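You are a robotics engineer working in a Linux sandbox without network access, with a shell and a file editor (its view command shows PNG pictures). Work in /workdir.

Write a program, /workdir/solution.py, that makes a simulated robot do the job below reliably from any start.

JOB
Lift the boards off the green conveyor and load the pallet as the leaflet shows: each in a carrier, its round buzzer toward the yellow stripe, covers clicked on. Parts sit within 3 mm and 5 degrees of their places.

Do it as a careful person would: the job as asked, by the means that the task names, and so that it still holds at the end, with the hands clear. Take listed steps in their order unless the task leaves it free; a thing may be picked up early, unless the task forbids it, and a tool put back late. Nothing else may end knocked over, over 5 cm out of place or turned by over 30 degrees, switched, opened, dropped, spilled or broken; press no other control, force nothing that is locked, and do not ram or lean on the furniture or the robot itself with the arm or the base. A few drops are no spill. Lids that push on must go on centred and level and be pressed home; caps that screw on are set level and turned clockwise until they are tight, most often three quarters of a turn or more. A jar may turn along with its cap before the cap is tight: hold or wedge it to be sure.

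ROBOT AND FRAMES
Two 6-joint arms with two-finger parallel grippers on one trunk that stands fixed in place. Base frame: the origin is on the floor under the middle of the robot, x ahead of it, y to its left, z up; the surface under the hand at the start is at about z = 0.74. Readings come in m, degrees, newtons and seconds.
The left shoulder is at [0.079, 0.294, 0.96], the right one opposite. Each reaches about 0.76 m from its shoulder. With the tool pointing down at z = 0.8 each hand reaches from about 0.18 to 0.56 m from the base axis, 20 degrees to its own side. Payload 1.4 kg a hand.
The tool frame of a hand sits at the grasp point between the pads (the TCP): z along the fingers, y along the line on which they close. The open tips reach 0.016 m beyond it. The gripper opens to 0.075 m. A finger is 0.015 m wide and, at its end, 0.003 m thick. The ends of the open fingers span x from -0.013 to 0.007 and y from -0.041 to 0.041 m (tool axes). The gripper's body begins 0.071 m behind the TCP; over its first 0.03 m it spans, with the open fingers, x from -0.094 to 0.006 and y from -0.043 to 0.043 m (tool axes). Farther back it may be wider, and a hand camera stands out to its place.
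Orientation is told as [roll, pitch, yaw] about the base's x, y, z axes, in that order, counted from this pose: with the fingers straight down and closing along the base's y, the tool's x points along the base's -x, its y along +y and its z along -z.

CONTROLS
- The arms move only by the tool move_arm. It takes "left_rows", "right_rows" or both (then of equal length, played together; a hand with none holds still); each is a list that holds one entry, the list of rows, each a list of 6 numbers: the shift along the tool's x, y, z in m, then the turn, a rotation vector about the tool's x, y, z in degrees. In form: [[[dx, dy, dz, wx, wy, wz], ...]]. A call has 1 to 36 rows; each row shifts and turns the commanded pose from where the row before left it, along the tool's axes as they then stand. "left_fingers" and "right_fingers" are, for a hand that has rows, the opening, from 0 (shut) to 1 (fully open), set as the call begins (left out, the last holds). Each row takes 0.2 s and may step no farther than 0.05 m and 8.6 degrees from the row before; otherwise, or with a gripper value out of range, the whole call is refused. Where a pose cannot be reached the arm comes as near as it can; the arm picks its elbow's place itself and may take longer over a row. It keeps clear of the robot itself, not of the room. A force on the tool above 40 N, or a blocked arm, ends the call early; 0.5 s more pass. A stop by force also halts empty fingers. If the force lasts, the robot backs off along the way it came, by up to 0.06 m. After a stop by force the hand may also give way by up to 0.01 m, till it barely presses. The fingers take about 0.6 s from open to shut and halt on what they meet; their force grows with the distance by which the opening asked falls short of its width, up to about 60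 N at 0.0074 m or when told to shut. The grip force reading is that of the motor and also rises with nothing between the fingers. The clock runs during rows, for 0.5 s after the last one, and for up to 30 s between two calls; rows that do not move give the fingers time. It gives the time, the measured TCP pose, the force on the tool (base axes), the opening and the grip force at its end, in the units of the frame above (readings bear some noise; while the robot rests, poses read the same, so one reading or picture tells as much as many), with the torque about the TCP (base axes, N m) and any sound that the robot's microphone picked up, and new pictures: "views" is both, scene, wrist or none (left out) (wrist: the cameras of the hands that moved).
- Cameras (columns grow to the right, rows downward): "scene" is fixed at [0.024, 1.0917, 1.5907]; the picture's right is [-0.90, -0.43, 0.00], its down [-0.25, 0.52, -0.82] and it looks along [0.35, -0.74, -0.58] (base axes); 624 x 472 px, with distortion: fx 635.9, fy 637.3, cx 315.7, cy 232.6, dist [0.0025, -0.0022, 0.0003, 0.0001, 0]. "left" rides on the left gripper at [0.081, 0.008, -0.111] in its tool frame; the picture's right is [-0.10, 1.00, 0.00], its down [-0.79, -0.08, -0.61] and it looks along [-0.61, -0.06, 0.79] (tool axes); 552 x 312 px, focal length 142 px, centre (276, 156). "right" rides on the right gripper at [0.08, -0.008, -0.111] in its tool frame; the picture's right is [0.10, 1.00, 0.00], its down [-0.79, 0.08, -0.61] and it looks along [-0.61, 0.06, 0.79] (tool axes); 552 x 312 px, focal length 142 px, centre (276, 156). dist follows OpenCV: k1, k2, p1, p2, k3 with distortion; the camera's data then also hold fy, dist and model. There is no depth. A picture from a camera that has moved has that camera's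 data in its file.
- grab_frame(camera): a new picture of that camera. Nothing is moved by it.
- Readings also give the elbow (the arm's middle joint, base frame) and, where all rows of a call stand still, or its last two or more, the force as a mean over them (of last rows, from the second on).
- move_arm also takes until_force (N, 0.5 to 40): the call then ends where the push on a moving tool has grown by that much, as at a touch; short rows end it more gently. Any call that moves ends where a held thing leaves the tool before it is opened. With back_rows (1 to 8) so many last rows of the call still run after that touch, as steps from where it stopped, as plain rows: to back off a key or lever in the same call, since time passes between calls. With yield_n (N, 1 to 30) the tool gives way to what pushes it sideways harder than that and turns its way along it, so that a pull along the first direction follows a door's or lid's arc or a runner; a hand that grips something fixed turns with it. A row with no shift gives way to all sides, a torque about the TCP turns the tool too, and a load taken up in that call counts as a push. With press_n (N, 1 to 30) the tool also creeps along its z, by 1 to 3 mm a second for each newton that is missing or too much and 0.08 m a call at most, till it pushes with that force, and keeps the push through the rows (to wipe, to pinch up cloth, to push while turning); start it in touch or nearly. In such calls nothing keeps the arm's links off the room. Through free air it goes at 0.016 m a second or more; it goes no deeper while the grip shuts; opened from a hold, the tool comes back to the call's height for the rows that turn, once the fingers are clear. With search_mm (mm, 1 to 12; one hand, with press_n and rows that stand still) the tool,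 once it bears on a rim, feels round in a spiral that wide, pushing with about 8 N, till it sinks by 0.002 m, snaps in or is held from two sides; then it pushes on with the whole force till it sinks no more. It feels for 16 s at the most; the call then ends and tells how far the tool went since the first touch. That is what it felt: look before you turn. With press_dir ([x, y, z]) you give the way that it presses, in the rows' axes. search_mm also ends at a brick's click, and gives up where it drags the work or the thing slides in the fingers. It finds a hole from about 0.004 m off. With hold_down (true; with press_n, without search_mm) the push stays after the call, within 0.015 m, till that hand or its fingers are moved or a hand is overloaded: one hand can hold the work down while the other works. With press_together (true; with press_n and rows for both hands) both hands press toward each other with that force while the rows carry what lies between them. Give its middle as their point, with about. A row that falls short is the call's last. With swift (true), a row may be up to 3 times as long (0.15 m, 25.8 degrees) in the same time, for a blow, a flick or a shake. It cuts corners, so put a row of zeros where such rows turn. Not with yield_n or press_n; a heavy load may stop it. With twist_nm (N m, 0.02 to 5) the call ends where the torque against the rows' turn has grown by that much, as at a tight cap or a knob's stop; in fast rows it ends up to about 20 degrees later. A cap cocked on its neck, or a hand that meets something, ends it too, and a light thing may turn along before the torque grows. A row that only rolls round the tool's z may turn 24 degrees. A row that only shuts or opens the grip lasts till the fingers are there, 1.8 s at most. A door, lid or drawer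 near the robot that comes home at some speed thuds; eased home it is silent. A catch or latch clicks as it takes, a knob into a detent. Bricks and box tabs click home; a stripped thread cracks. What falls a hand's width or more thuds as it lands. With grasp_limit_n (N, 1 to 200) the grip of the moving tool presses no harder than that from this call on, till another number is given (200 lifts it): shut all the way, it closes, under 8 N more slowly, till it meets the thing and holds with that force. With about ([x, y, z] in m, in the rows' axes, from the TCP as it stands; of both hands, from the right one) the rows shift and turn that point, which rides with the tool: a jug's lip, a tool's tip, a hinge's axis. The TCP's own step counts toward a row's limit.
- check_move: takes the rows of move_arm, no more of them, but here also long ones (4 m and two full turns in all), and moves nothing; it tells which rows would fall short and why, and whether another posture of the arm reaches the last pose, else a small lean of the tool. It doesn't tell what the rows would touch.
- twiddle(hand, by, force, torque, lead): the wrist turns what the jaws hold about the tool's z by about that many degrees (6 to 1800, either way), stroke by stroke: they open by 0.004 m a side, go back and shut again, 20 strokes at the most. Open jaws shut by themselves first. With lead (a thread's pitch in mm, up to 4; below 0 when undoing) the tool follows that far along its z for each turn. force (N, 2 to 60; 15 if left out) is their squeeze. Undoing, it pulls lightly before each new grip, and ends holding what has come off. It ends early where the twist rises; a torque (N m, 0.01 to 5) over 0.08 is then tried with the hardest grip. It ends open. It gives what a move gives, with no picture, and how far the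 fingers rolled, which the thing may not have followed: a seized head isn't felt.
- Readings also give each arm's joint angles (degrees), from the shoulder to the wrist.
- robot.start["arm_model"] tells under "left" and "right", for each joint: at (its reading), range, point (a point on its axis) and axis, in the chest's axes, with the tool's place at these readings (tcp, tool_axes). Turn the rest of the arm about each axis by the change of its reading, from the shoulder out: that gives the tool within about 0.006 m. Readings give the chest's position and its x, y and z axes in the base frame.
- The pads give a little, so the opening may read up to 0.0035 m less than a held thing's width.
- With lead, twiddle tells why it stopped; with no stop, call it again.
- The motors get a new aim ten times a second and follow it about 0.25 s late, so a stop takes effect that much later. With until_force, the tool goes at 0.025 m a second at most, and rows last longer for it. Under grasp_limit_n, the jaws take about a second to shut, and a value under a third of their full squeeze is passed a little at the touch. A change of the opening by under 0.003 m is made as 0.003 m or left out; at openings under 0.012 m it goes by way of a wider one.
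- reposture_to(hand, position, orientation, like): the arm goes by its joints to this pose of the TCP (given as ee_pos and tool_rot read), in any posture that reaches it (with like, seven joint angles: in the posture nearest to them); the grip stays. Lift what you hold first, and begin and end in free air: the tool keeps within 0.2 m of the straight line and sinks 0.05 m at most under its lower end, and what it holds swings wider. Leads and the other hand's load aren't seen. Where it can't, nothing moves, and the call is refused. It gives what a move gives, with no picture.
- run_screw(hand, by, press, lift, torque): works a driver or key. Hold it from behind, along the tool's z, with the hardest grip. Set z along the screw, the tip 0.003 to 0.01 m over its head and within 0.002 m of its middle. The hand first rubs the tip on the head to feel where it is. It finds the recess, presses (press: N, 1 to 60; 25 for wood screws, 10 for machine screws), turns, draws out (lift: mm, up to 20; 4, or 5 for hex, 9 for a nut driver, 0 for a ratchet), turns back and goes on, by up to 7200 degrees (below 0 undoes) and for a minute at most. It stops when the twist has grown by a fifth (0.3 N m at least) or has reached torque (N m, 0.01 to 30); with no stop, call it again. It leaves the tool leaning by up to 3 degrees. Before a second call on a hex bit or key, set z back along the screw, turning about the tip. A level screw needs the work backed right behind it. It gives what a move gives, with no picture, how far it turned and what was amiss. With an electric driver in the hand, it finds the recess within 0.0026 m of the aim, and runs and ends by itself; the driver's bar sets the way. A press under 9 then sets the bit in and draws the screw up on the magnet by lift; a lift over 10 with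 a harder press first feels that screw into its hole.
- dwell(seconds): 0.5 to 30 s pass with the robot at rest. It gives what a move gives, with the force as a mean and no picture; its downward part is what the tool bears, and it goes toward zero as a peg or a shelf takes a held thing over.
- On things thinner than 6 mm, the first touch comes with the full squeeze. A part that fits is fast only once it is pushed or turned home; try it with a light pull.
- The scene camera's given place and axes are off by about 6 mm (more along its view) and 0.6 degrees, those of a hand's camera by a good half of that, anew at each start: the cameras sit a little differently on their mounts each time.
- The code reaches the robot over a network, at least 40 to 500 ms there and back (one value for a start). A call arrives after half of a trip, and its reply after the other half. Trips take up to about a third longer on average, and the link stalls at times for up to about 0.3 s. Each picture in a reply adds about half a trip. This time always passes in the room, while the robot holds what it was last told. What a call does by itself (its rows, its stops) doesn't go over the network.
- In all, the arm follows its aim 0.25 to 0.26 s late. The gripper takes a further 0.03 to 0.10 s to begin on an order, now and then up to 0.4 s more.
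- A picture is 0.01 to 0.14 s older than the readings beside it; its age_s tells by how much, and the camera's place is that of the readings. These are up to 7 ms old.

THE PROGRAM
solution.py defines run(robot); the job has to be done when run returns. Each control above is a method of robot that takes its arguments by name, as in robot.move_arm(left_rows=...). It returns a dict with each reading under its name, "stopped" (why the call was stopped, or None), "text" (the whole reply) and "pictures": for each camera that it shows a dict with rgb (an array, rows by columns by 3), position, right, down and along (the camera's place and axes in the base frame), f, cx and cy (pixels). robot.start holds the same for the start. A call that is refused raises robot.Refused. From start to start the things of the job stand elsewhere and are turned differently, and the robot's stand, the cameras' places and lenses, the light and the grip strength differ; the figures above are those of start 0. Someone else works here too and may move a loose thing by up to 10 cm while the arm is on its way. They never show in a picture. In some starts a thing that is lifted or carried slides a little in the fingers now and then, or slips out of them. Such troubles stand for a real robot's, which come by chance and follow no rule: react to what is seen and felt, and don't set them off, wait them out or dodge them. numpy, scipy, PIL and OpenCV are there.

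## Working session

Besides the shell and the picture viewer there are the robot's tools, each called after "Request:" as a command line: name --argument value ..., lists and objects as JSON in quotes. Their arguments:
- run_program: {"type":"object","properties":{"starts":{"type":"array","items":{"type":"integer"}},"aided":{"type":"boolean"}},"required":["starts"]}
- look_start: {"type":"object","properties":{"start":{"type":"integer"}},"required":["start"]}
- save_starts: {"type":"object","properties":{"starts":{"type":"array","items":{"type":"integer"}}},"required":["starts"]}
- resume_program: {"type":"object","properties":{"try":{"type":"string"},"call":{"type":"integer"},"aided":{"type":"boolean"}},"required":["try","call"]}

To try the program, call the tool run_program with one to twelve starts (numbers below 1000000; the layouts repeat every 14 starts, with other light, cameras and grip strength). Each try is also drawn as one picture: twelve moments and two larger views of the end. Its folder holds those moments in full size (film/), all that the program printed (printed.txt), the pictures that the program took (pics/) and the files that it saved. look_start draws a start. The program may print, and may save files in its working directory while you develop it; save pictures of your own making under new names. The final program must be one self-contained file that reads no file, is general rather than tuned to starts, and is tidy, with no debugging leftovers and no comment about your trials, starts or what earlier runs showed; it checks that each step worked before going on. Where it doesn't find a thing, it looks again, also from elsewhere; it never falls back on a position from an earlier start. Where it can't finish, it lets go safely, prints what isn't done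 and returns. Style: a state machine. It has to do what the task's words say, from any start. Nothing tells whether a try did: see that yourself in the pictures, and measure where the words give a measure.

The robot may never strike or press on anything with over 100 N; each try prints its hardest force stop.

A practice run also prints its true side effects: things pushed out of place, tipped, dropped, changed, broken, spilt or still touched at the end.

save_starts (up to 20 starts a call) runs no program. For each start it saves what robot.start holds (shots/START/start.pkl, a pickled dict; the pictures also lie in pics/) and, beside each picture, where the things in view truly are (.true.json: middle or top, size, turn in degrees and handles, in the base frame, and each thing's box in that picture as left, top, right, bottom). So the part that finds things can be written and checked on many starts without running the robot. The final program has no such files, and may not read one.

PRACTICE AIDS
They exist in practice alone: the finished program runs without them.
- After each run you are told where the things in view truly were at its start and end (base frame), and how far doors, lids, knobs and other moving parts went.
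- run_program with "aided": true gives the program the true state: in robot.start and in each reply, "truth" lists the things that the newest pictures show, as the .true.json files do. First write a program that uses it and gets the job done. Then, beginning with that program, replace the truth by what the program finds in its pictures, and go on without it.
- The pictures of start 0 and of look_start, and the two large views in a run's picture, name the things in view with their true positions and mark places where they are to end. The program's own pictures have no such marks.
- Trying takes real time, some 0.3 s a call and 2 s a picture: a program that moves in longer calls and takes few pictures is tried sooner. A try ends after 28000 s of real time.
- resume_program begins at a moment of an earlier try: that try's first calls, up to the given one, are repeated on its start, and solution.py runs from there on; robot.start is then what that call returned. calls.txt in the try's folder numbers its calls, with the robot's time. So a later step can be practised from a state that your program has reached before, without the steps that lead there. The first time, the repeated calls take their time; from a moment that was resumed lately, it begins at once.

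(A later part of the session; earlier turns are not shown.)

```bash
cd /workdir; sed -n 300,580p dev/src/f_job.py
```

```text
        self.parts[0] = Part(CARRIER, 0)
        return State.APPROACH

    def find(self):
        """Look for a loose part of the kind, each time from another place."""
        part = self.part
        if not self.may_try():
            return State.CHOOSE
        side, tool, centre = SURVEYS[part.kind][part.surveys % len(SURVEYS[part.kind])]
        part.surveys += 1
        arm, centre = self.use(side), shift(*centre)
        self.travel(tool_at(*tool), part.kind.openings[0] * MM)
        view = arm.look()
        found = spot(view, part.shape, centre, 0.22, np.arange(-50, 51, 10), arm.unsure, ground_under(centre),
                     most=4, turns=part.turns)
        poses = [view.camera @ seen for seen, _ in found if colour_fits(view, part, seen)]
        poses = [T for T in poses if not self.over_pallet(T, 10)]
        if not poses:
            return State.FIND
        wanted = {CARRIER: shift(350, -200, 0), BOARD: shift(520, 600, 0), COVER: shift(600, part.slot * 150, 0)}
        part.pose, part.level = min(poses, key=lambda T: distance(T, wanted[part.kind])), True
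        return State.APPROACH

    def approach(self):
        """Choose an arm and a grip, and bring the open fingers over the part; follow it if it has been moved."""
        part, kind, before = self.part, self.part.kind, self.part.pose
        if not self.may_try():
            return State.CHOOSE
        seat = self.pallet @ self.seat_of(part)
        blocked = kind is COVER and self.in_slot(BOARD).place is None
        for goal in ([] if blocked else [seat]) + self.stopovers():
            plan = self.plan(goal, 0 if goal is seat else 18)
            if plan:
                break
        else:
            return State.FIND if part.level else State.SEEK
        arm, self.grip, self.stopover = self.use(plan[0]), plan[1], None if goal is seat else goal
        P('  plan', plan[0], round(offset(DOWN4, self.grip)[4]), round(arm.elbow(goal @ self.grip)), offset(np.eye(4), part.pose), TRUTH(part.kind.name, part.pose)) #DBG
        self.travel(shift(0, 0, kind.top - kind.tips[1] + 40) @ part.pose @ self.grip, kind.openings[0] * MM)
        self.sightings.pop(("part", arm.side), None)
        view = arm.look()
        if not self.see_part(view, 0.12):
            return State.SEEK
        if np.abs(offset(before, part.pose)).max() > 20:
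            return State.APPROACH
        return State.CLEAR if ground_under(part.pose) == "belt" and part.level and at_stop_bar(view, self.facing()) else State.GRASP

    def clear(self):
        """Draw the board off the stop bar, with the shut fingers behind its left row of plugs."""
        arm, part = self.arm, self.part

        def along(y, z):
            return pose(self.facing()[:3, 1] * y * MM + [0, 0, z * MM]) @ part.pose

        arm.go(along(10, 14) @ self.grip, pace=0.01)
        if self.see_part(arm.look(), 0.02):
            arm.go(along(10, 14) @ self.grip, rest=4, opening=0)
            arm.go(along(10, 0) @ self.grip, pace=0.005)
            arm.go(along(38, 0) @ self.grip, pace=0.004, touching=True)
            arm.go(along(34, 20) @ self.grip, pace=0.01)
            part.pose = along(20, 0)
        return State.APPROACH

    def grasp(self):
        """Line the fingers up just over the part, lower them and, unless they stand on something, shut them."""
        arm, part, kind = self.arm, self.part, self.part.kind
        for lift in (9, 5, 5, 5):
            arm.go(shift(0, 0, kind.top - kind.tips[1] + lift) @ part.pose @ self.grip, pace=0.01)
            if not self.see_part(arm.look(), 0.02):
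                return State.APPROACH
            P('  above', offset(part.pose, arm.tool @ inverse(self.grip))) #DBG
            if abs(offset(part.pose @ self.grip, arm.tool)[1]) < 1.8:
                break
        for _ in range(3):
            arm.go(part.pose @ self.grip, pace=0.005)
            P('  down', offset(part.pose, arm.tool @ inverse(self.grip))) #DBG
            error = abs(offset(part.pose, arm.tool @ inverse(self.grip))[2])
            if not 1.8 < error < 10:
                break
        if error < 3.5:
            arm.fingers(0, 6, grasp_limit_n=kind.squeeze)
            P('  opening', arm.opening) #DBG
            self.held, self.clarity = inverse(arm.tool) @ part.pose, 0.64
            if self.holds():
                if self.stopover is not None:
                    return State.SET_DOWN
                perched = kind is BOARD and np.abs(offset(self.pallet @ self.seat_of(part), part.pose)).max() < 6
                return State.DRAG if perched and part.misses != 3 else State.CARRY
            arm.fingers(kind.openings[0] * MM)
        arm.go(shift(0, 0, 40) @ arm.tool, pace=0.012)
        return State.APPROACH

    def drag(self):
        """Slide a board off the tab or wall that it lies on; its low edge is in already and stops it."""
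        arm, seat = self.arm, self.pallet @ self.seat_of(self.part)
        way = -perch(offset(seat, self.part.pose))
        push = seat[:3, :3] @ np.r_[3.5 * way / np.linalg.norm(way), -2]
        arm.press(seat[:3, 3], push)
        P('  dragged', way, arm.force) #DBG
        arm.press(seat[:3, 3], np.zeros(3))
        miss = self.measure()
        return State.RELEASE if miss is not None and aside(miss) < 3.5 else State.CARRY

    def carry(self):
        """Bring the part over its seat; if the pallet has been moved or isn't seen, follow it or look from higher up."""
        for higher in (0, 0, 50, 100, 0):
            seat = self.pallet @ self.seat_of(self.part)
            if not self.arm.elbow(seat @ inverse(self.held)):
                break
            if not self.bring(seat, higher):
                return State.RECOVER
            miss = self.measure()
            if miss is not None and aside(miss) < 12:
                return State.SEAT
        return State.SET_DOWN

    def seat(self):
        """Lower the part in short steps, each aimed anew, and go below the rim only when it is lined up."""
        arm, kind = self.arm, self.part.kind
        height, waits, caught = kind.rim + 12, 0, 0
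        for _ in range(30):
            aim = np.array([(0, 0, 1.2, -1.2, 0, 0)[caught] * kind.play, 0, height, 0, 0, 0])
            goal = self.goal @ shift(*aim[:3])
            arm.go(goal @ inverse(self.held), pace=0.008 if height > kind.rim + 9 else 0.002, touching=height < kind.rim)
            P('  to', round(height, 1), offset(goal, arm.tool @ self.held), arm.lead()) #DBG
            if not self.holds():
                return State.RECOVER
            miss = self.measure()
            if miss is None or aside(miss) > 12:
                return State.CARRY if self.may_try() else State.SET_DOWN
            if height < 0 and miss[2] < kind.low and aside(miss) < 3.5 + caught:
                return State.CLICK if kind is COVER else State.RELEASE
            if height < 0 or miss[2] > height + 4:
                height, caught = kind.rim + 9, caught + 1
                if caught > 5:
                    break
            elif miss[2] > kind.rim + 7:
                height = kind.rim + 4
            elif miss[2] > kind.rim and aside(miss - aim) > kind.play and waits < 2:
                height, waits = max(miss[2] - 1.5, kind.rim + 1.5), waits + 1
            else:
                height, waits = miss[2] - (4 if kind is COVER else 7), 0
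                height = -2.5 if height < 2 else height
        return State.SET_DOWN

    def click(self):
        """Press the cover home through its middle, harder until it is heard to snap."""
        arm = self.arm
        middle = (arm.tool @ self.held)[:3, 3]
        arm.sounds.clear()
        for force in (24, 32):
            arm.press(middle, np.array([0, 0, -force]))
            P('  pressed', force, arm.force, arm.sounds, arm.lead()) #DBG
            if arm.sounds:
                break
        arm.press(middle, np.zeros(3))
        return State.RELEASE

    def release(self):
        """Let go. A board is then nudged to either side, so that an edge left on the carrier's wall drops in."""
        arm, part = self.arm, self.part
        part.pose, part.level = arm.tool @ self.held, False
        arm.fingers(part.kind.openings[1] * MM)
        if part.kind is BOARD:
            tool = arm.tool @ shift(0, np.clip(-offset(self.goal, part.pose)[1], -2, 2), 0)
            arm.go(*[tool @ shift(0, y, 0) for y in (6, 6, -6, -6, 0)], pace=0.003, touching=True)
        arm.go(shift(0, 0, 55) @ arm.tool, pace=0.012, rest=2)
        if part.kind is COVER and arm.sounds:
            part.clicked = arm.sounds[-1] == "snap"
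        return State.CHECK

    def check(self):
        """See whether the part that was let go sits right; if not, it is taken again."""
        arm, part = self.arm, self.part
        view = arm.look()
        seat, pallet = self.see_seat(view, inverse(view.camera) @ self.pallet @ self.seat_of(part))
        if seat is None:
            return State.SEEK
        seen, quality = judge(view, part.shape, seat, units(3, 3, 3, 3, 3, 2), [pallet], "table", WIDE[2:])
        miss = offset(seat, seen)
        P('  CHECKED', part, miss, round(quality, 2), arm.sounds, TRUTH(part.kind.name, view.camera @ seat)) #DBG
        if not quality:
            return State.SEEK
        if self.sits(part, miss):
            if part.kind is not CARRIER:
                self.in_slot(CARRIER).place = levelled(inverse(pallet[1]) @ seat, CARRIER.seat * MM)
            part.place = levelled(inverse(pallet[1]) @ seen, part.kind.seat * MM)
            return State.CHOOSE
        part.pose, part.misses = view.camera @ seen, part.misses + 1
        if part.kind is COVER and not part.clicked and ("pop" in arm.sounds or part.misses % 2 == 0):
            # The board under it is in the way: the cover comes off again, and the board is seated anew.
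            board = self.in_slot(BOARD)
            board.pose, board.place, board.misses = self.pallet @ board.place, None, 1
        return State.APPROACH

    def recover(self):
        """The part has slipped. What is still in the fingers is carried on or set down; else it is sought."""
        arm, part = self.arm, self.part
        part.pose, part.level = arm.tool @ self.held, False
        arm.fingers(0, 6)
        if arm.opening > 4 * MM:
            return State.CARRY if self.holds() and self.see_held(arm.look()) and self.may_try() else State.SET_DOWN
        arm.go(shift(0, 0, 40) @ arm.tool, pace=0.012)
        return State.SEEK

    def seek(self):
        """Look for a part that has fallen: around where it was, at any height and lean, from several sides."""
        arm, part = self.arm, self.part
        x, y = part.pose[:2, 3]
        for back, side, z in ((0.03, 0, 0.9), (0.06, 0.06, 0.93), (0.06, -0.06, 0.93), (0.1, 0, 0.98)):
            if not self.may_try():
                break
            tools = [tool_at(x - back, y + side, z, tilt) for tilt in (15, 25, 35)]
            self.travel(next((tool for tool in tools if arm.elbow(tool) > 40), tools[-1]), FULL_OPENING)
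            view = arm.look()
            others, found = self.backdrop(view), []
            floors = [(TABLE_Z, "table")] + [(BELT_Z, "belt")] * (part.kind is BOARD) \
                + [(TABLE_Z + height * MM, "plate") for height in (20, 40) if others]
            for height, ground in floors:
                found += spot(view, part.shape, levelled(part.pose, height), 0.12, yaw_of(part.pose) + np.arange(-90, 90, 9),
                              lambda start: ASKEW, ground, others)
            taken = [self.pallet @ other.place for other in self.parts if other.shape is part.shape and other.place is not None]
            found = [(view.camera @ seen, quality) for seen, quality in found if colour_fits(view, part, seen)]
            found = [(T, quality) for T, quality in found if all(distance(T, other) > 0.02 for other in taken)]
            if found:
                part.pose = max(found, key=lambda item: item[1] - 3 * distance(item[0], part.pose))[0]
                miss = offset(self.pallet @ self.seat_of(part), part.pose)
                P('  sought', offset(np.eye(4), part.pose), miss, TRUTH(part.kind.name, part.pose)) #DBG
                return State.CHECK if np.abs(miss).max() < 4 and (part.clicked or part.kind is not COVER) else State.APPROACH
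        return State.FIND

    def set_down(self):
        """Put the part on a free place that the arm reaches with its present grip, and let go."""
        arm, part = self.arm, self.part
        places = [T for T in (self.stopover, part.home, *self.stopovers()) if T is not None]
        place = next((T for T in places if arm.elbow(T @ inverse(self.held))), levelled(arm.tool @ self.held, TABLE_Z))
        if not self.bring(place) and arm.opening < 4 * MM:
            return State.RECOVER
        arm.go(shift(0, 0, 10) @ place @ inverse(self.held), pace=0.012)
        arm.go(shift(0, 0, -3) @ place @ inverse(self.held), pace=0.004, touching=True)
        arm.fingers(part.kind.openings[0] * MM)
        arm.go(shift(0, 0, 50) @ arm.tool, pace=0.012)
        part.pose, part.home, part.level = place, place, True
        return State.CHOOSE

    def inspect(self):
        """Look over the covers once more; one that no picture shows in its place is sought again."""
        arm = self.arm
        doubtful = [part for part in self.parts if part.kind is COVER and part.place is not None]
        for y in (0, 100, -100):
            if not doubtful:
                return State.FINISH
            self.travel(self.pallet @ shift(-30, y, 160) @ tool_at(0, 0, 0, 20), FULL_OPENING)
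            view = arm.look()
            pallet = self.see_pallet(view)
            for part in doubtful[:] if pallet is not None else []:
                seen, quality = judge(view, part.shape, pallet @ part.place, units(3, 3, 3, 3, 3, 2),
                                      [(self.load(part), pallet)], "table", WIDE[2:])
                P('  inspected', part, quality, offset(pallet @ part.place, seen)) #DBG
                if quality and self.sits(part, offset(pallet @ part.place, seen)):
                    doubtful.remove(part)
        if not doubtful:
            return State.FINISH
        self.part = part = doubtful[0]
        part.pose, part.place = self.pallet @ part.place, None
        return State.SEEK

    def finish(self):
        self.park()
        for part in self.parts:
            if part.place is None:
                print(f"Not done: the {part}.")
        return State.DONE


def run(robot):
    Job(robot).run()
```

```bash
cd /workdir; cat dev/rec.py dev/t53.py dev/fs.py dev/fall_set.py dev/flow.sh dev/show.sh dev/edit.py; ls runs
```

```text
import pickle, sys, numpy as np
from dbg import *
class Rec:
    def __init__(s,robot,replay=None):
        s.old=pickle.load(open(f'/workdir/runs/{replay[0]}/log.pkl','rb'))[:replay[1]+1] if replay else []
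        s.r=robot; s.start=s.old[0][2] if replay else robot.start; s.Refused=robot.Refused; s.log=[('start',{},dict(s.start))]; s.f=open('dev.txt','w')
    def __getattr__(s,n):
        def f(**k):
            if len(s.log)<len(s.old):
                n0,k0,r=s.old[len(s.log)]; assert n0==n,(len(s.log),n0,n)
                for key in k0:
                    if key.endswith('rows') and key!='back_rows' and (np.shape(k0[key])!=np.shape(k.get(key)) or not np.allclose(k0[key],k[key],atol=1e-4)): print('REPLAY DIFFERS',len(s.log),file=s.f)
            else: r=getattr(s.r,n)(**k)
            s.log.append((n,k,dict(r)))
            extra=[l for l in r['text'].split('\n') if not l.startswith(('left','right','chest','time_s','stops so'))]
            if n!='grab_frame' and (extra or r['stopped']): s.p('   reply','STOP' if r['stopped'] else '',' ; '.join(extra)[:300])
            return r
        return f
    def p(s,*a):
        if len(s.log)>=len(s.old): print(f'[{len(s.log)-1}]',*a,file=s.f,flush=True)
    def truth(s,name,near):
        for n,k,r in s.log[::-1]:
            c=[t for t in things(r) if name.replace('board','controller') in t['name']]
            if c:
                t=min(c,key=lambda t:np.hypot(*(np.array(t['centre'][:2])-near[:2,3]))); return t['centre'],t['yaw']+90,t['tilt'],t['foot_top_z']
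    def save(s): pickle.dump(s.log,open('log.pkl','wb'))
def hook(m,rec):
    import os; os.makedirs('fits',exist_ok=True); fit=m.fit; cnt=[0]
    def f(view,shape,T,sig,others=(),*a,**k):
        T2,q=fit(view,shape,T,sig,others,*a,**k); cnt[0]+=1
        cv2.imwrite(f'fits/{len(rec.log)-1:03d}_{cnt[0]:03d}_q{q*100:.0f}.png',draw(m,view,[(shape,T2)],others,4,pad=20)[...,::-1])
        return T2,q
    m.fit=f
def inject(m,rec,seed,kinds=('carrier','board','cover'),p=.5,lo=.15):
    "practice only: let some parts fall on their way"
    rng=np.random.default_rng(seed); bring=m.Job.bring; done=set()
    def f(job,goal,higher=0):
        part,arm=job.part,job.arm; key=str(part)
        if key in done or part.kind.name not in kinds: return bring(job,goal,higher)
        done.add(key)
        if rng.random()>p: return bring(job,goal,higher)
        T=arm.tool@job.held; u=rng.uniform(lo,1.0)
        mid=m.moved(m.levelled(T,goal[2,3]),m.step_to(m.levelled(T,goal[2,3]),goal)*u)
        if not bring(job,mid): return False
        rec.p('injected',round(u,2))
        arm.fingers((part.kind.width+7)*m.MM,2); arm.fingers(0,5)
        return False
    m.Job.bring=f
from fs import *
import sys,time
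D=load(); part=int(sys.argv[1])
LEANS=[np.eye(3)]+[m.euler(r,p,0) for r,p in ((12,0),(-12,0),(0,12),(0,-12),(26,0),(-26,0),(0,26),(0,-26),(18,18),(18,-18),(-18,18),(-18,-18))]
out=[]; cnt={}
for i,d in enumerate(D):
    k=d['run'],d['drop']
    if d['by']!='seek' or not d['t'] or d['t']['tilt']>60: continue
    cnt[k]=cnt.get(k,0)+1
    if cnt[k]>2 or list(cnt).index(k)%2!=part: continue
    t0=time.time(); v=d['view']; S=m.SHAPES[d['name']]; others=d['others']
    floors=[(.74,'table'),(.76,'plate' if others else 'table'),(.78,'plate' if others else 'table')]+[(.80,'belt')]*('board' in d['name'])
    starts=[]
    for h,g in floors:
        for rank,(s,sc) in enumerate(m.search(v,S,m.levelled(d['fell'],h),.12,m.yaw_of(d['fell'])+np.arange(-90,90,10),g,3)):
            for li,lean in enumerate(LEANS):
                starts+=[(sc2,T,g,rank,h,li) for T,sc2 in m.search(v,S,s,.025,m.yaw_of(s)+np.arange(-24,25,8),g,1,lean)]
    t1=time.time(); starts.sort(key=lambda x:-x[0]); res=[]
    near=[x for x in starts if err(d,x[1])[0]<45]
    for sc,T,g,rank,h,li in near[:24]:
        st=m.inverse(v.camera)@T; oth=[v.hand,*others]; gg='belt' if g=='belt' else 'table'
        seen,share=m.fit(v,S,st,m.ASKEW,oth,m.WIDE,gg); like=m.likeness(v,(S,seen),oth,gg)
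        res.append((sc,share,like,v.camera@seen,T,rank,h,li))
    ok=[j for j,r in enumerate(res) if np.all(np.abs(err(d,r[3]))<[9,5,5])]
    b=max(res,key=lambda r:r[1]+r[2]) if res else None
    print(i,d['run'][4:],d['name'][:5],d['t']['tilt'],'top',round(starts[0][0],2),'near',round(near[0][0],2) if near else None,'ok',ok[:5],len(ok),b and (np.array(err(d,b[3])).round(),round(b[1],2),round(b[2],2)),'wrong',np.round(max([r[1:3] for j,r in enumerate(res) if j not in ok],key=sum,default=(0,0)),2),f'{t1-t0:.0f}s {time.time()-t1:.0f}s',flush=True)
    out.append((i,starts,res))
pickle.dump(out,open(f'/tmp/r{part}.pkl','wb'))
from dbg import *
m=build()
def load(files=('/tmp/f1.pkl','/tmp/f2.pkl')):
    D=sum([pickle.load(open(f,'rb')) for f in files],[])
    def sh(d): s=m.Shape(); s.__dict__.update(d); return s
    for d in D:
        d['view']=m.View(dict(rgb=d['rgb'].astype(np.float32),f=d['focal'],cx=d['centre'][0]+.5,cy=d['centre'][1]+.5),1,d['camera'],(sh(d['hand'][0]),d['hand'][1]))
        d['others']=[(sh(s),T) for s,T in d['others']]; del d['rgb']
        s=int(d['run'].split('start')[1]); import json
        th=json.load(open(glob.glob(f'/workdir/shots/{s}/pics/*scene.true.json')[0])); th=th['things'] if isinstance(th,dict) else th
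        nm=d['name'].replace('board','controller')
        c=[t for t in d['truth'] if nm in t['name'] and all(np.linalg.norm(np.subtract(t['centre'],u['centre']))>.003 for u in th)
           and all(np.linalg.norm(t['centre']-m.apply(d['pallet']@T,[0,0,.012]))>.012 for n,T in d['loaded'] if n==d['name'])]
        d['t']=min(c,key=lambda t:np.hypot(*(t['centre'][:2]-d['fell'][:2,3]))) if c else None
    return D
def err(d,T):
    t=d['t']; h={'carrier':.013,'cover':.018}.get(d['name'],.0065)
    e=(m.apply(T,[0,0,h])-t['centre'])*1e3; tilt=np.degrees(np.arccos(T[2,2].clip(-1,1))); dy=(m.yaw_of(T)-t['yaw']-90+90)%180-90
    return np.linalg.norm(e),tilt-t['tilt'],dy
from replay import *
import replay as RP
out=[]
def collect(run,upto):
    m=types.ModuleType('main'); sys.modules['main']=m; exec(compile(open(f'/workdir/runs/{run}/main.py').read(),'main','exec'),m.__dict__)
    cwd=os.getcwd(); os.chdir('/tmp'); rec=Rec(Dummy(),(run,upto)); os.chdir(cwd)
    m.P=lambda *a:None; m.TRUTH=rec.truth
    seed=[l.split()[2] for l in open(f'/workdir/runs/{run}/dev.txt') if l.split()[1]=='seed']
    if seed:
        import re; inject(m,rec,int(seed[0]),p=float(re.findall(r'PROB=([\d.]+)',open(f'/workdir/runs/{run}/solution.py').read())[-1]))
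    bd=m.Job.backdrop; state=dict(n=0,k=0)
    rc=m.Job.recover
    def recover(job): state['n']+=1; state['k']=0; state['from']=job.arm.tool@job.held; return rc(job)
    m.Job.recover=recover
    def f(job,v):
        o=bd(job,v); by=sys._getframe(1).f_code.co_name
        if state['n'] and state['k']<7 and state.get('part',job.part) is not None:
            state['k']+=1
            out.append(dict(run=run,drop=state['n'],call=len(rec.log)-1,by=by,name=job.part.name,slot=job.part.slot,rgb=v.rgb.astype(np.float16),focal=v.focal,centre=v.centre,camera=v.camera,hand=(v.hand[0].__dict__,v.hand[1]),
                others=[(s.__dict__,T) for s,T in o],truth=things(rec.log[-1][2]),pose=job.part.pose,fell=state['from'],pallet=job.pallet,loaded=[(p.name,p.place) for p in job.parts if p.place is not None]))
        return o
    m.Job.backdrop=f
    seat=m.Job.seat
    def st(job): state['k']=99; return seat(job)
    m.Job.seat=st
    try: m.Job(rec).run()
    except End: pass
for a in sys.argv[2:]:
    run,upto=a.split(':'); collect(run,int(upto))
pickle.dump(out,open(sys.argv[1],'wb'))
#!/bin/bash
# flow.sh prefix : the unusual transitions of each try
for d in /workdir/runs/$1*; do echo -n "$(basename $d): "; python3 - $d <<'PY'
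import sys,re
normal=dict(CALIBRATE='CHOOSE',CHOOSE='FIND INSPECT',FIND='APPROACH',APPROACH='GRASP',GRASP='CARRY',CARRY='SEAT',SEAT='RELEASE CLICK',CLICK='RELEASE',RELEASE='CHECK',CHECK='CHOOSE',INSPECT='FINISH')
last=None; out=[]; t0=0
for l in open(sys.argv[1]+'/dev.txt'):
    w=l.split(); n=int(w[0][1:-1])
    if w[1].isupper() and w[1] not in('CHECKED','REPLAY'):
        who=''.join({'carrier':'c','green':'g','blue':'b','cover':'v','left':'L','middle':'M','right':'R'}.get(x,'') for x in w[2:])
        if last=='SEAT' and n-t0>16: out.append(f'(long seat {who} {t0}-{n})')
        if last and w[1] not in normal.get(last,'').split(): out.append(f'{n}:{last.lower()}>{w[1]} {who}')
        last=w[1]; t0=n
    elif w[1]=='reply':
        s=' '.join(k for k in ('pop','thud','left the tool','limit','crack') if k in l)+(' blocked' if 'blocked' in l and 'snap' not in l else '')
        if s: out.append(f'{n}:<{s}>')
    elif w[1]=='injected': out.append(f'{n}:<INJECTED>')
print(', '.join(out))
PY
done
#!/bin/bash
# show.sh run from to [pattern]
sed 's/  */ /g; s/ in the//; s/ slot//; s/\[ /[/g' /workdir/runs/$1/dev.txt | awk -F'[][]' "\$2>=$2 && \$2<=$3" | grep -E "${4:-.}" | cut -c1-${5:-170}
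def sub(f,old,new):
    p='/workdir/dev/src/'+{'a':'a_geo','b':'b_shapes','c':'c_vision','d':'d_arm','e':'e_world','f':'f_job'}[f]+'.py'; s=open(p).read()
    assert s.count(old)==1,(s.count(old),old[:80]); open(p,'w').write(s.replace(old,new))
def method(f,name,new,indent='    '):
    "replace a whole def"
    import re
    p='/workdir/dev/src/'+{'a':'a_geo','b':'b_shapes','c':'c_vision','d':'d_arm','e':'e_world','f':'f_job'}[f]+'.py'; s=open(p).read()
    m=re.search(rf'^{indent}def {name}\(.*\n(?:{indent}    .*\n|\n(?={indent}    ))*',s,re.M); assert m,name
    open(p,'w').write(s[:m.start()]+new.strip('\n')+'\n'+s[m.end():])
002_start0
005_start12
005_start3
005_start5
006_start3
006_start5
007_start0
007_start1
007_start2
007_start3
007_start4
007_start5
007_start6
008_start10
008_start11
008_start12
008_start13
008_start7
008_start8
008_start9
009_start0
010_start0
010_start4
011_start5
012_start0
013_start0
014_start0
015_start0
015_start3
016_start0
016_start12
016_start3
016_start4
017_start1
017_start12
017_start3
017_start4
018_start4
019_start4
020_start4
021_start1
021_start2
021_start5
021_start6
021_start7
021_start8
022_start2
022_start5
022_start6
022_start9
023_start0
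024_start0
024_start10
024_start11
024_start13
024_start3
024_start7
```

```bash
cd /workdir; dev/flow.sh 024; ls runs/024_start10; cat runs/024_start10/printed.txt | tail -30
```

```text
024_start0: 47:choose>HAND_ON cL, 47:hand_on>FIND cL, 57:<INJECTED>, 59:carry>RECOVER cL, 61:recover>CARRY cL, 86:<INJECTED>, 88:carry>RECOVER cR, 90:recover>SEEK cR, 92:seek>APPROACH cR, 129:grasp>APPROACH gR, 139:<INJECTED>, 141:carry>RECOVER gR, 143:recover>SEEK gR, 145:seek>APPROACH gR, 212:check>APPROACH gL, 218:grasp>DRAG gL, 221:drag>RELEASE gL, 239:<INJECTED>, 241:carry>RECOVER vM, 243:recover>SEEK vM, 245:seek>APPROACH vM, 311:<INJECTED>, 313:carry>RECOVER vR, 315:recover>SEEK vR, 317:seek>APPROACH vR, 323:grasp>APPROACH vR, (long seat vR 334-366), 366:seat>SET_DOWN vR, 373:set_down>CHOOSE vR, 373:choose>APPROACH vR, 375:approach>APPROACH vR
024_start10: 29:<left the tool>, 29:carry>RECOVER cM, 31:recover>SEEK cM, 33:seek>APPROACH cM, 53:choose>HAND_ON cL, 53:hand_on>FIND cL, 131:check>APPROACH gR, 138:grasp>DRAG gR, 141:drag>RELEASE gR, 156:grasp>APPROACH bM, 176:check>APPROACH bM, 182:grasp>DRAG bM, 185:drag>RELEASE bM, 199:<INJECTED>, 201:carry>RECOVER gL, 203:recover>SEEK gL, 205:seek>APPROACH gL, 211:grasp>DRAG gL, 214:drag>RELEASE gL, 218:check>APPROACH gL, 224:grasp>DRAG gL, 227:drag>RELEASE gL, 246:<INJECTED>, 248:carry>RECOVER vM, 250:recover>SEEK vM, 252:seek>APPROACH vM, 280:seat>SET_DOWN vM, 286:set_down>CHOOSE vM, 286:choose>APPROACH vM, 309:seat>CARRY vM, 327:approach>APPROACH vL, 336:<INJECTED>, 338:carry>RECOVER vL, 340:recover>SEEK vL, 342:seek>APPROACH vL, 355:grasp>APPROACH vL, 363:grasp>APPROACH vL, 369:grasp>APPROACH vL, 375:grasp>APPROACH vL, 387:grasp>APPROACH vL, 397:grasp>APPROACH vL, 409:grasp>APPROACH vL, 421:grasp>APPROACH vL, 433:grasp>APPROACH vL,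 439:grasp>APPROACH vL, 451:grasp>APPROACH vL, 463:grasp>APPROACH vL, 490:seat>SET_DOWN vL, 492:<pop>, 495:<limit>, 496:set_down>CHOOSE vL, 496:choose>APPROACH vL, 498:approach>APPROACH vL, 509:<limit>, 526:seat>CARRY vL, (long seat vL 529-551), 553:< blocked>, 557:check>APPROACH vL, 557:approach>CHOOSE vL, 562:approach>SEEK vR, 564:seek>APPROACH vR, 566:approach>SEEK vR, 570:seek>APPROACH vR, 573:approach>SEEK vR, 575:seek>APPROACH vR, 578:approach>SEEK vR, 580:seek>APPROACH vR, 582:approach>SEEK vR, 584:seek>APPROACH vR, 586:approach>SEEK vR, 588:seek>APPROACH vR, 590:approach>SEEK vR, 592:seek>APPROACH vR, 594:approach>SEEK vR, 596:seek>APPROACH vR, 598:approach>SEEK vR, 600:seek>APPROACH vR, 600:approach>CHOOSE vR, 606:inspect>SEEK vM, 608:seek>APPROACH vM, 636:< blocked>
024_start11: 31:<INJECTED>, 33:carry>RECOVER cM, 35:recover>SEEK cM, 37:seek>APPROACH cM, 62:choose>HAND_ON cL, 62:hand_on>APPROACH cL, 70:<INJECTED>, 72:carry>RECOVER cL, 74:recover>SEEK cL, 76:seek>APPROACH cL, 165:<INJECTED>, 167:carry>RECOVER gR, 169:recover>SEEK gR, 171:seek>APPROACH gR, 213:check>APPROACH bM, 219:grasp>DRAG bM, 222:drag>RELEASE bM, 236:<INJECTED>, 238:carry>RECOVER gL, 240:recover>SEEK gL, 244:seek>APPROACH gL, 286:<INJECTED>, 288:carry>RECOVER vM, 290:recover>SEEK vM, 292:seek>APPROACH vM, 294:approach>SEEK vM, 296:seek>APPROACH vM, 319:seat>SET_DOWN vM, 325:set_down>CHOOSE vM, 325:choose>APPROACH vM, 346:seat>SET_DOWN vM, 352:set_down>CHOOSE vM, 352:choose>APPROACH vM, 376:seat>SET_DOWN vM, 382:set_down>CHOOSE vM, 382:choose>APPROACH vM, 403:seat>SET_DOWN vM, 409:set_down>CHOOSE vM, 409:choose>APPROACH vM, 430:seat>SET_DOWN vM, 436:set_down>CHOOSE vM, 436:choose>APPROACH vM, 457:seat>SET_DOWN vM, 463:set_down>CHOOSE vM, 463:choose>APPROACH vM, 478:seat>CARRY vM, 493:seat>SET_DOWN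 vM, 499:set_down>CHOOSE vM, 499:choose>APPROACH vM, 528:seat>SET_DOWN vM, 534:set_down>CHOOSE vM, 534:choose>APPROACH vM, 559:seat>SET_DOWN vM, 565:set_down>CHOOSE vM, 565:choose>APPROACH vM, 588:seat>SET_DOWN vM, 594:set_down>CHOOSE vM, 594:choose>APPROACH vM, 618:seat>SET_DOWN vM, 624:set_down>CHOOSE vM, 624:choose>APPROACH vM, 650:seat>SET_DOWN vM, 656:set_down>CHOOSE vM, 656:choose>APPROACH vM, 678:seat>SET_DOWN vM, 684:set_down>CHOOSE vM, 684:choose>APPROACH vM, 706:seat>SET_DOWN vM, 712:set_down>CHOOSE vM, 727:<INJECTED>, 728:<thud>, 729:carry>RECOVER vL, 731:recover>SEEK vL, 733:seek>APPROACH vL, 763:approach>SEEK vR, 765:seek>APPROACH vR, 767:approach>SEEK vR, 769:seek>APPROACH vR, 772:approach>SEEK vR, 774:seek>APPROACH vR, 776:approach>SEEK vR, 778:seek>APPROACH vR, 781:approach>SEEK vR, 783:seek>APPROACH vR, 786:approach>SEEK vR, 788:seek>APPROACH vR, 791:approach>SEEK vR, 793:seek>APPROACH vR, 795:approach>SEEK vR, 797:seek>APPROACH vR, 799:approach>SEEK vR, 801:seek>APPROACH vR, 803:approach>SEEK vR, 803:seek>FIND vR, 803:find>CHOOSE vR
024_start13: 41:choose>HAND_ON cL, 41:hand_on>APPROACH cL, 52:<INJECTED>, 54:carry>RECOVER cL, 56:recover>SEEK cL, 58:seek>APPROACH cL, 207:<INJECTED>, 209:carry>RECOVER vM, 211:recover>SEEK vM, 213:seek>APPROACH vM, 234:seat>SET_DOWN vM, 240:set_down>CHOOSE vM, 240:choose>APPROACH vM, 266:seat>SET_DOWN vM, 272:set_down>CHOOSE vM, 272:choose>APPROACH vM, 290:seat>CARRY vM, 295:seat>CARRY vM, 305:seat>CARRY vM, 318:seat>CARRY vM, 328:seat>CARRY vM, 341:seat>CARRY vM, 350:seat>CARRY vM, 355:seat>CARRY vM, 365:seat>CARRY vM, 370:seat>CARRY vM, 377:seat>CARRY vM, 382:seat>CARRY vM, 389:seat>CARRY vM, 400:seat>CARRY vM, 407:seat>SET_DOWN vM, 411:<limit>, 413:set_down>CHOOSE vM, 441:find>FIND vR, 444:find>FIND vR, 447:find>FIND vR,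 449:find>FIND vR, 452:find>FIND vR, 455:find>FIND vR, 457:find>FIND vR, 460:find>FIND vR, 463:find>FIND vR, 465:find>FIND vR, 468:find>FIND vR, 471:find>FIND vR, 473:find>FIND vR, 476:find>FIND vR, 479:find>FIND vR, 481:find>FIND vR, 484:find>FIND vR, 487:find>FIND vR, 489:find>FIND vR, 492:find>FIND vR, 492:find>CHOOSE vR
024_start3: 49:choose>HAND_ON cL, 49:hand_on>FIND cL, 59:<left the tool>, 59:carry>RECOVER cL, 61:recover>SEEK cL, 63:seek>APPROACH cL, 71:grasp>APPROACH cL, 73:approach>SEEK cL, 75:seek>APPROACH cL, 107:<INJECTED>, 109:carry>RECOVER cR, 111:recover>SEEK cR, 113:seek>APPROACH cR, 126:<left the tool>, 126:carry>RECOVER cR, 128:recover>SEEK cR, 130:seek>APPROACH cR, 182:check>APPROACH gR, 195:grasp>APPROACH gR, 248:<INJECTED>, 250:carry>RECOVER gL, 252:recover>SEEK gL, 254:seek>APPROACH gL, 275:check>APPROACH gL, 281:grasp>DRAG gL, 284:drag>RELEASE gL
024_start7: 29:<INJECTED>, 31:carry>RECOVER cM, 33:recover>SEEK cM, 35:seek>APPROACH cM, 64:choose>HAND_ON cL, 64:hand_on>APPROACH cL, 73:<INJECTED>, 75:carry>RECOVER cL, 77:recover>SEEK cL, 79:seek>APPROACH cL, 163:<INJECTED>, 165:carry>RECOVER gR, 167:recover>SEEK gR, 175:seek>APPROACH gR, 177:approach>SEEK gR, 179:seek>APPROACH gR, 181:approach>SEEK gR, 189:seek>APPROACH gR, 191:approach>SEEK gR, 193:seek>APPROACH gR, 195:approach>SEEK gR, 203:seek>APPROACH gR, 203:approach>CHOOSE gR, 213:<INJECTED>, 215:carry>RECOVER bM, 217:recover>SEEK bM, 219:seek>APPROACH bM, 249:<INJECTED>, 251:carry>RECOVER gL, 253:recover>SEEK gL, 257:seek>APPROACH gL, 271:grasp>APPROACH gL, 285:grasp>APPROACH gL, 291:grasp>APPROACH gL, (long seat gL 306-360), 360:seat>SET_DOWN gL, 362:<left the tool>, 366:set_down>CHOOSE gL, 366:choose>APPROACH gL, 368:approach>SEEK gL, 376:seek>FIND gL, 378:find>FIND gL, 380:find>FIND gL, 390:grasp>APPROACH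 gL, 409:seat>CARRY gL, 416:seat>CARRY gL, 425:seat>SET_DOWN gL, 431:set_down>CHOOSE gL, 441:<INJECTED>, 443:carry>RECOVER vM, 445:recover>SEEK vM, 447:seek>APPROACH vM
calls.txt
dev.txt
film
film.png
log.pkl
main.py
pics
printed.txt
solution.py
Not done: the cover in the left slot.
Not done: the cover in the right slot.
```

View /workdir/runs/024_start10/film.png

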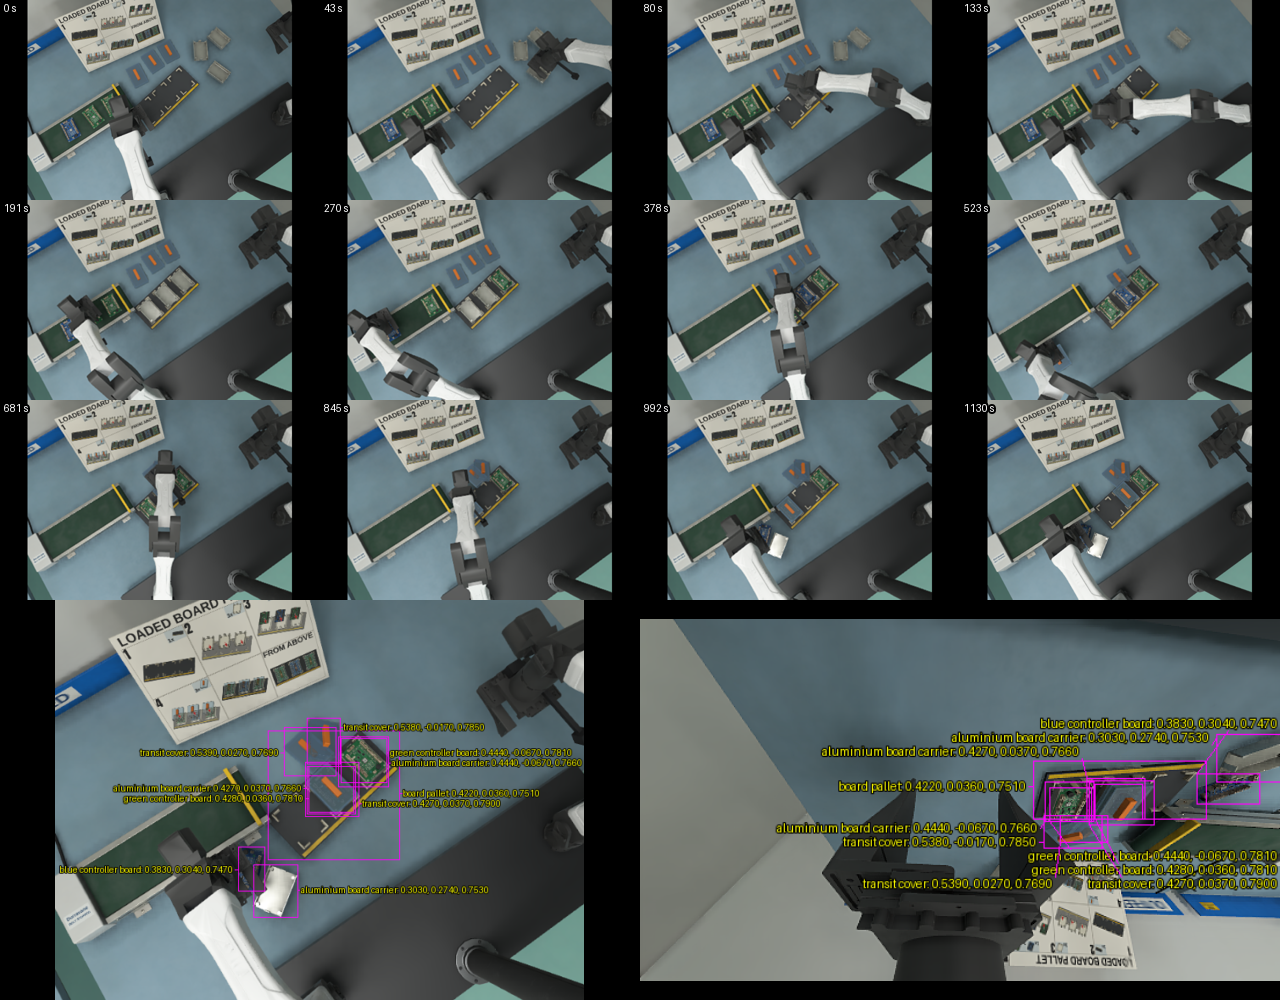

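```bash
cd /workdir; dev/show.sh 024_start10 246 330 'sought|plan|miss|CHECKED|reply|[A-Z]{4}' 200 | head -90
```

```text
[248] RECOVER cover middle
[250] SEEK cover middle
[252] sought [596.48 98.43 738.2 0.18 -0.42 -7.22] [174.35 31.98 -33.61 0.04 -0.49 -16.62] ([0.589, 0.098, 0.758], -6.0, 0, [0.74, 0.776])
[252] APPROACH cover middle
[253] plan left -30 92 [596.48 98.43 738.2 0.18 -0.42 -7.22] ([0.589, 0.098, 0.758], -6.0, 0, [0.74, 0.776])
[255] GRASP cover middle
[262] CARRY cover middle
[265] miss [-5.75 35.26 31.44 6.59 3.29 1.88] [-0.5 3.1 -0.8] ([0.415, 0.069, 0.821], 11.0, 7, [0.797, 0.846])
[268] miss [-4.46 -1.77 48.59 0.06 0.13 -0.03] [2. -2.1 -1.3] ([0.422, 0.035, 0.838], 10.0, 1, [0.819, 0.857])
[268] SEAT cover middle
[270] miss [4.63 -6.06 29.94 -1.62 -1.44 -0.35] [-2.7 -0.3 5.9] ([0.431, 0.033, 0.82], 9.0, 2, [0.799, 0.84])
[272] miss [4.66 -6.03 30.03 -1.71 -1.72 -0.26] [-3.3 0.9 7.1] ([0.431, 0.033, 0.82], 10.0, 2, [0.799, 0.84])
[274] miss [5.16 -6.18 30.1 -1.41 -1.28 -0.19] [-3.6 2.3 7.5] ([0.432, 0.032, 0.82], 10.0, 2, [0.8, 0.84])
[276] miss [5.53 -6.44 29.89 -1.44 -1.8 -0.1 ] [-3.4 0.2 10.6] ([0.432, 0.032, 0.819], 10.0, 2, [0.799, 0.84])
[278] miss [5.83 -6.51 29.68 -1.61 -1.78 0.27] [-3.2 0.1 10.4] ([0.432, 0.032, 0.819], 10.0, 3, [0.799, 0.84])
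[280] miss [6.02 -6.61 29.59 -1.68 -1.99 0.25] [-3.1 1.9 11.4] ([0.433, 0.032, 0.819], 10.0, 3, [0.798, 0.84])
[280] SET_DOWN cover middle
[286] CHOOSE cover middle
[286] APPROACH cover middle
[286] plan left -10 69 [360. 460. 740. 0. 0. 0.] ([0.354, 0.455, 0.758], 0.0, 0, [0.74, 0.776])
[288] GRASP cover middle
[294] CARRY cover middle
[297] miss [1.7 5.09 48.3 0.67 1.39 -0.08] [-3.4 2.3 -0.5] ([0.427, 0.042, 0.838], 10.0, 1, [0.818, 0.858])
[297] SEAT cover middle
[299] miss [0.3 0.81 33.29 0.23 0.03 0.08] [-1. 0.9 9.8] ([0.426, 0.038, 0.823], 10.0, 0, [0.805, 0.842])
[301] miss [0.64 0.33 32.8 0.08 -0.17 -0.02] [-1.2 1.1 13.2] ([0.426, 0.038, 0.823], 10.0, 0, [0.804, 0.841])
[303] miss [0.72 -0.22 32.38 -0.17 -0.55 0. ] [-2.2 1.3 12.9] ([0.427, 0.037, 0.823], 10.0, 1, [0.804, 0.842])
[305] miss [0.88 -0.62 31.95 -0.44 -0.9 -0.01] [-3. 2. 13.3] ([0.427, 0.037, 0.822], 10.0, 1, [0.803, 0.842])
[307] miss [1.04 -0.37 31.69 -0.81 -0.76 0.02] [-1.9 2.3 14.2] ([0.427, 0.037, 0.822], 10.0, 2, [0.802, 0.842])
[309] miss [17.05 -13.49 23.91 -2.95 -3.49 0.02] [-4.1 2.9 7.9] ([0.445, 0.027, 0.814], 10.0, 5, [0.791, 0.837])
[309] CARRY cover middle
[312] miss [-0.88 2.94 46.31 1.04 0.68 -0.08] [1.3 -0.3 -2.1] ([0.425, 0.039, 0.836], 10.0, 1, [0.818, 0.855])
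[312] SEAT cover middle
[314] miss [-6.98 5.54 9. 1.22 1.06 -0. ] [-0.8 0.9 6.4] ([0.419, 0.041, 0.799], 10.0, 1, [0.779, 0.818])
[316] miss [0.47 -1.65 1.25 0.21 0.37 0.1 ] [-2.2 1.7 2.2] ([0.427, 0.036, 0.791], 10.0, 0, [0.773, 0.81])
[318] miss [0.63 -1.29 1.43 -0.47 0.14 -0.25] [0.5 -3. 2.2] ([0.427, 0.036, 0.792], 10.0, 1, [0.773, 0.811])
[318] CLICK cover middle
[319] reply heard: snap
[320] RELEASE cover middle
[322] CHECK cover middle
[323] CHECKED cover middle [-0.12 -0.27 0.26 -1.77 -0.02 -0.29] 1.58 ['snap'] ([0.427, 0.038, 0.79], 10.0, 0, [0.772, 0.808])
[323] CHOOSE cover middle
[323] FIND cover left
[325] APPROACH cover left
[325] plan left -30 117 [543.2 21.9 740.39 0.06 0.02 9.83] ([0.537, 0.027, 0.769], 9.0, 13, [0.74, 0.798])
[327] APPROACH cover left
[328] plan right -34 63 [606.37 -106.65 739.62 -0.11 0.08 -6.11] ([0.609, -0.1, 0.758], -5.0, 0, [0.74, 0.776])
[330] GRASP cover left
```

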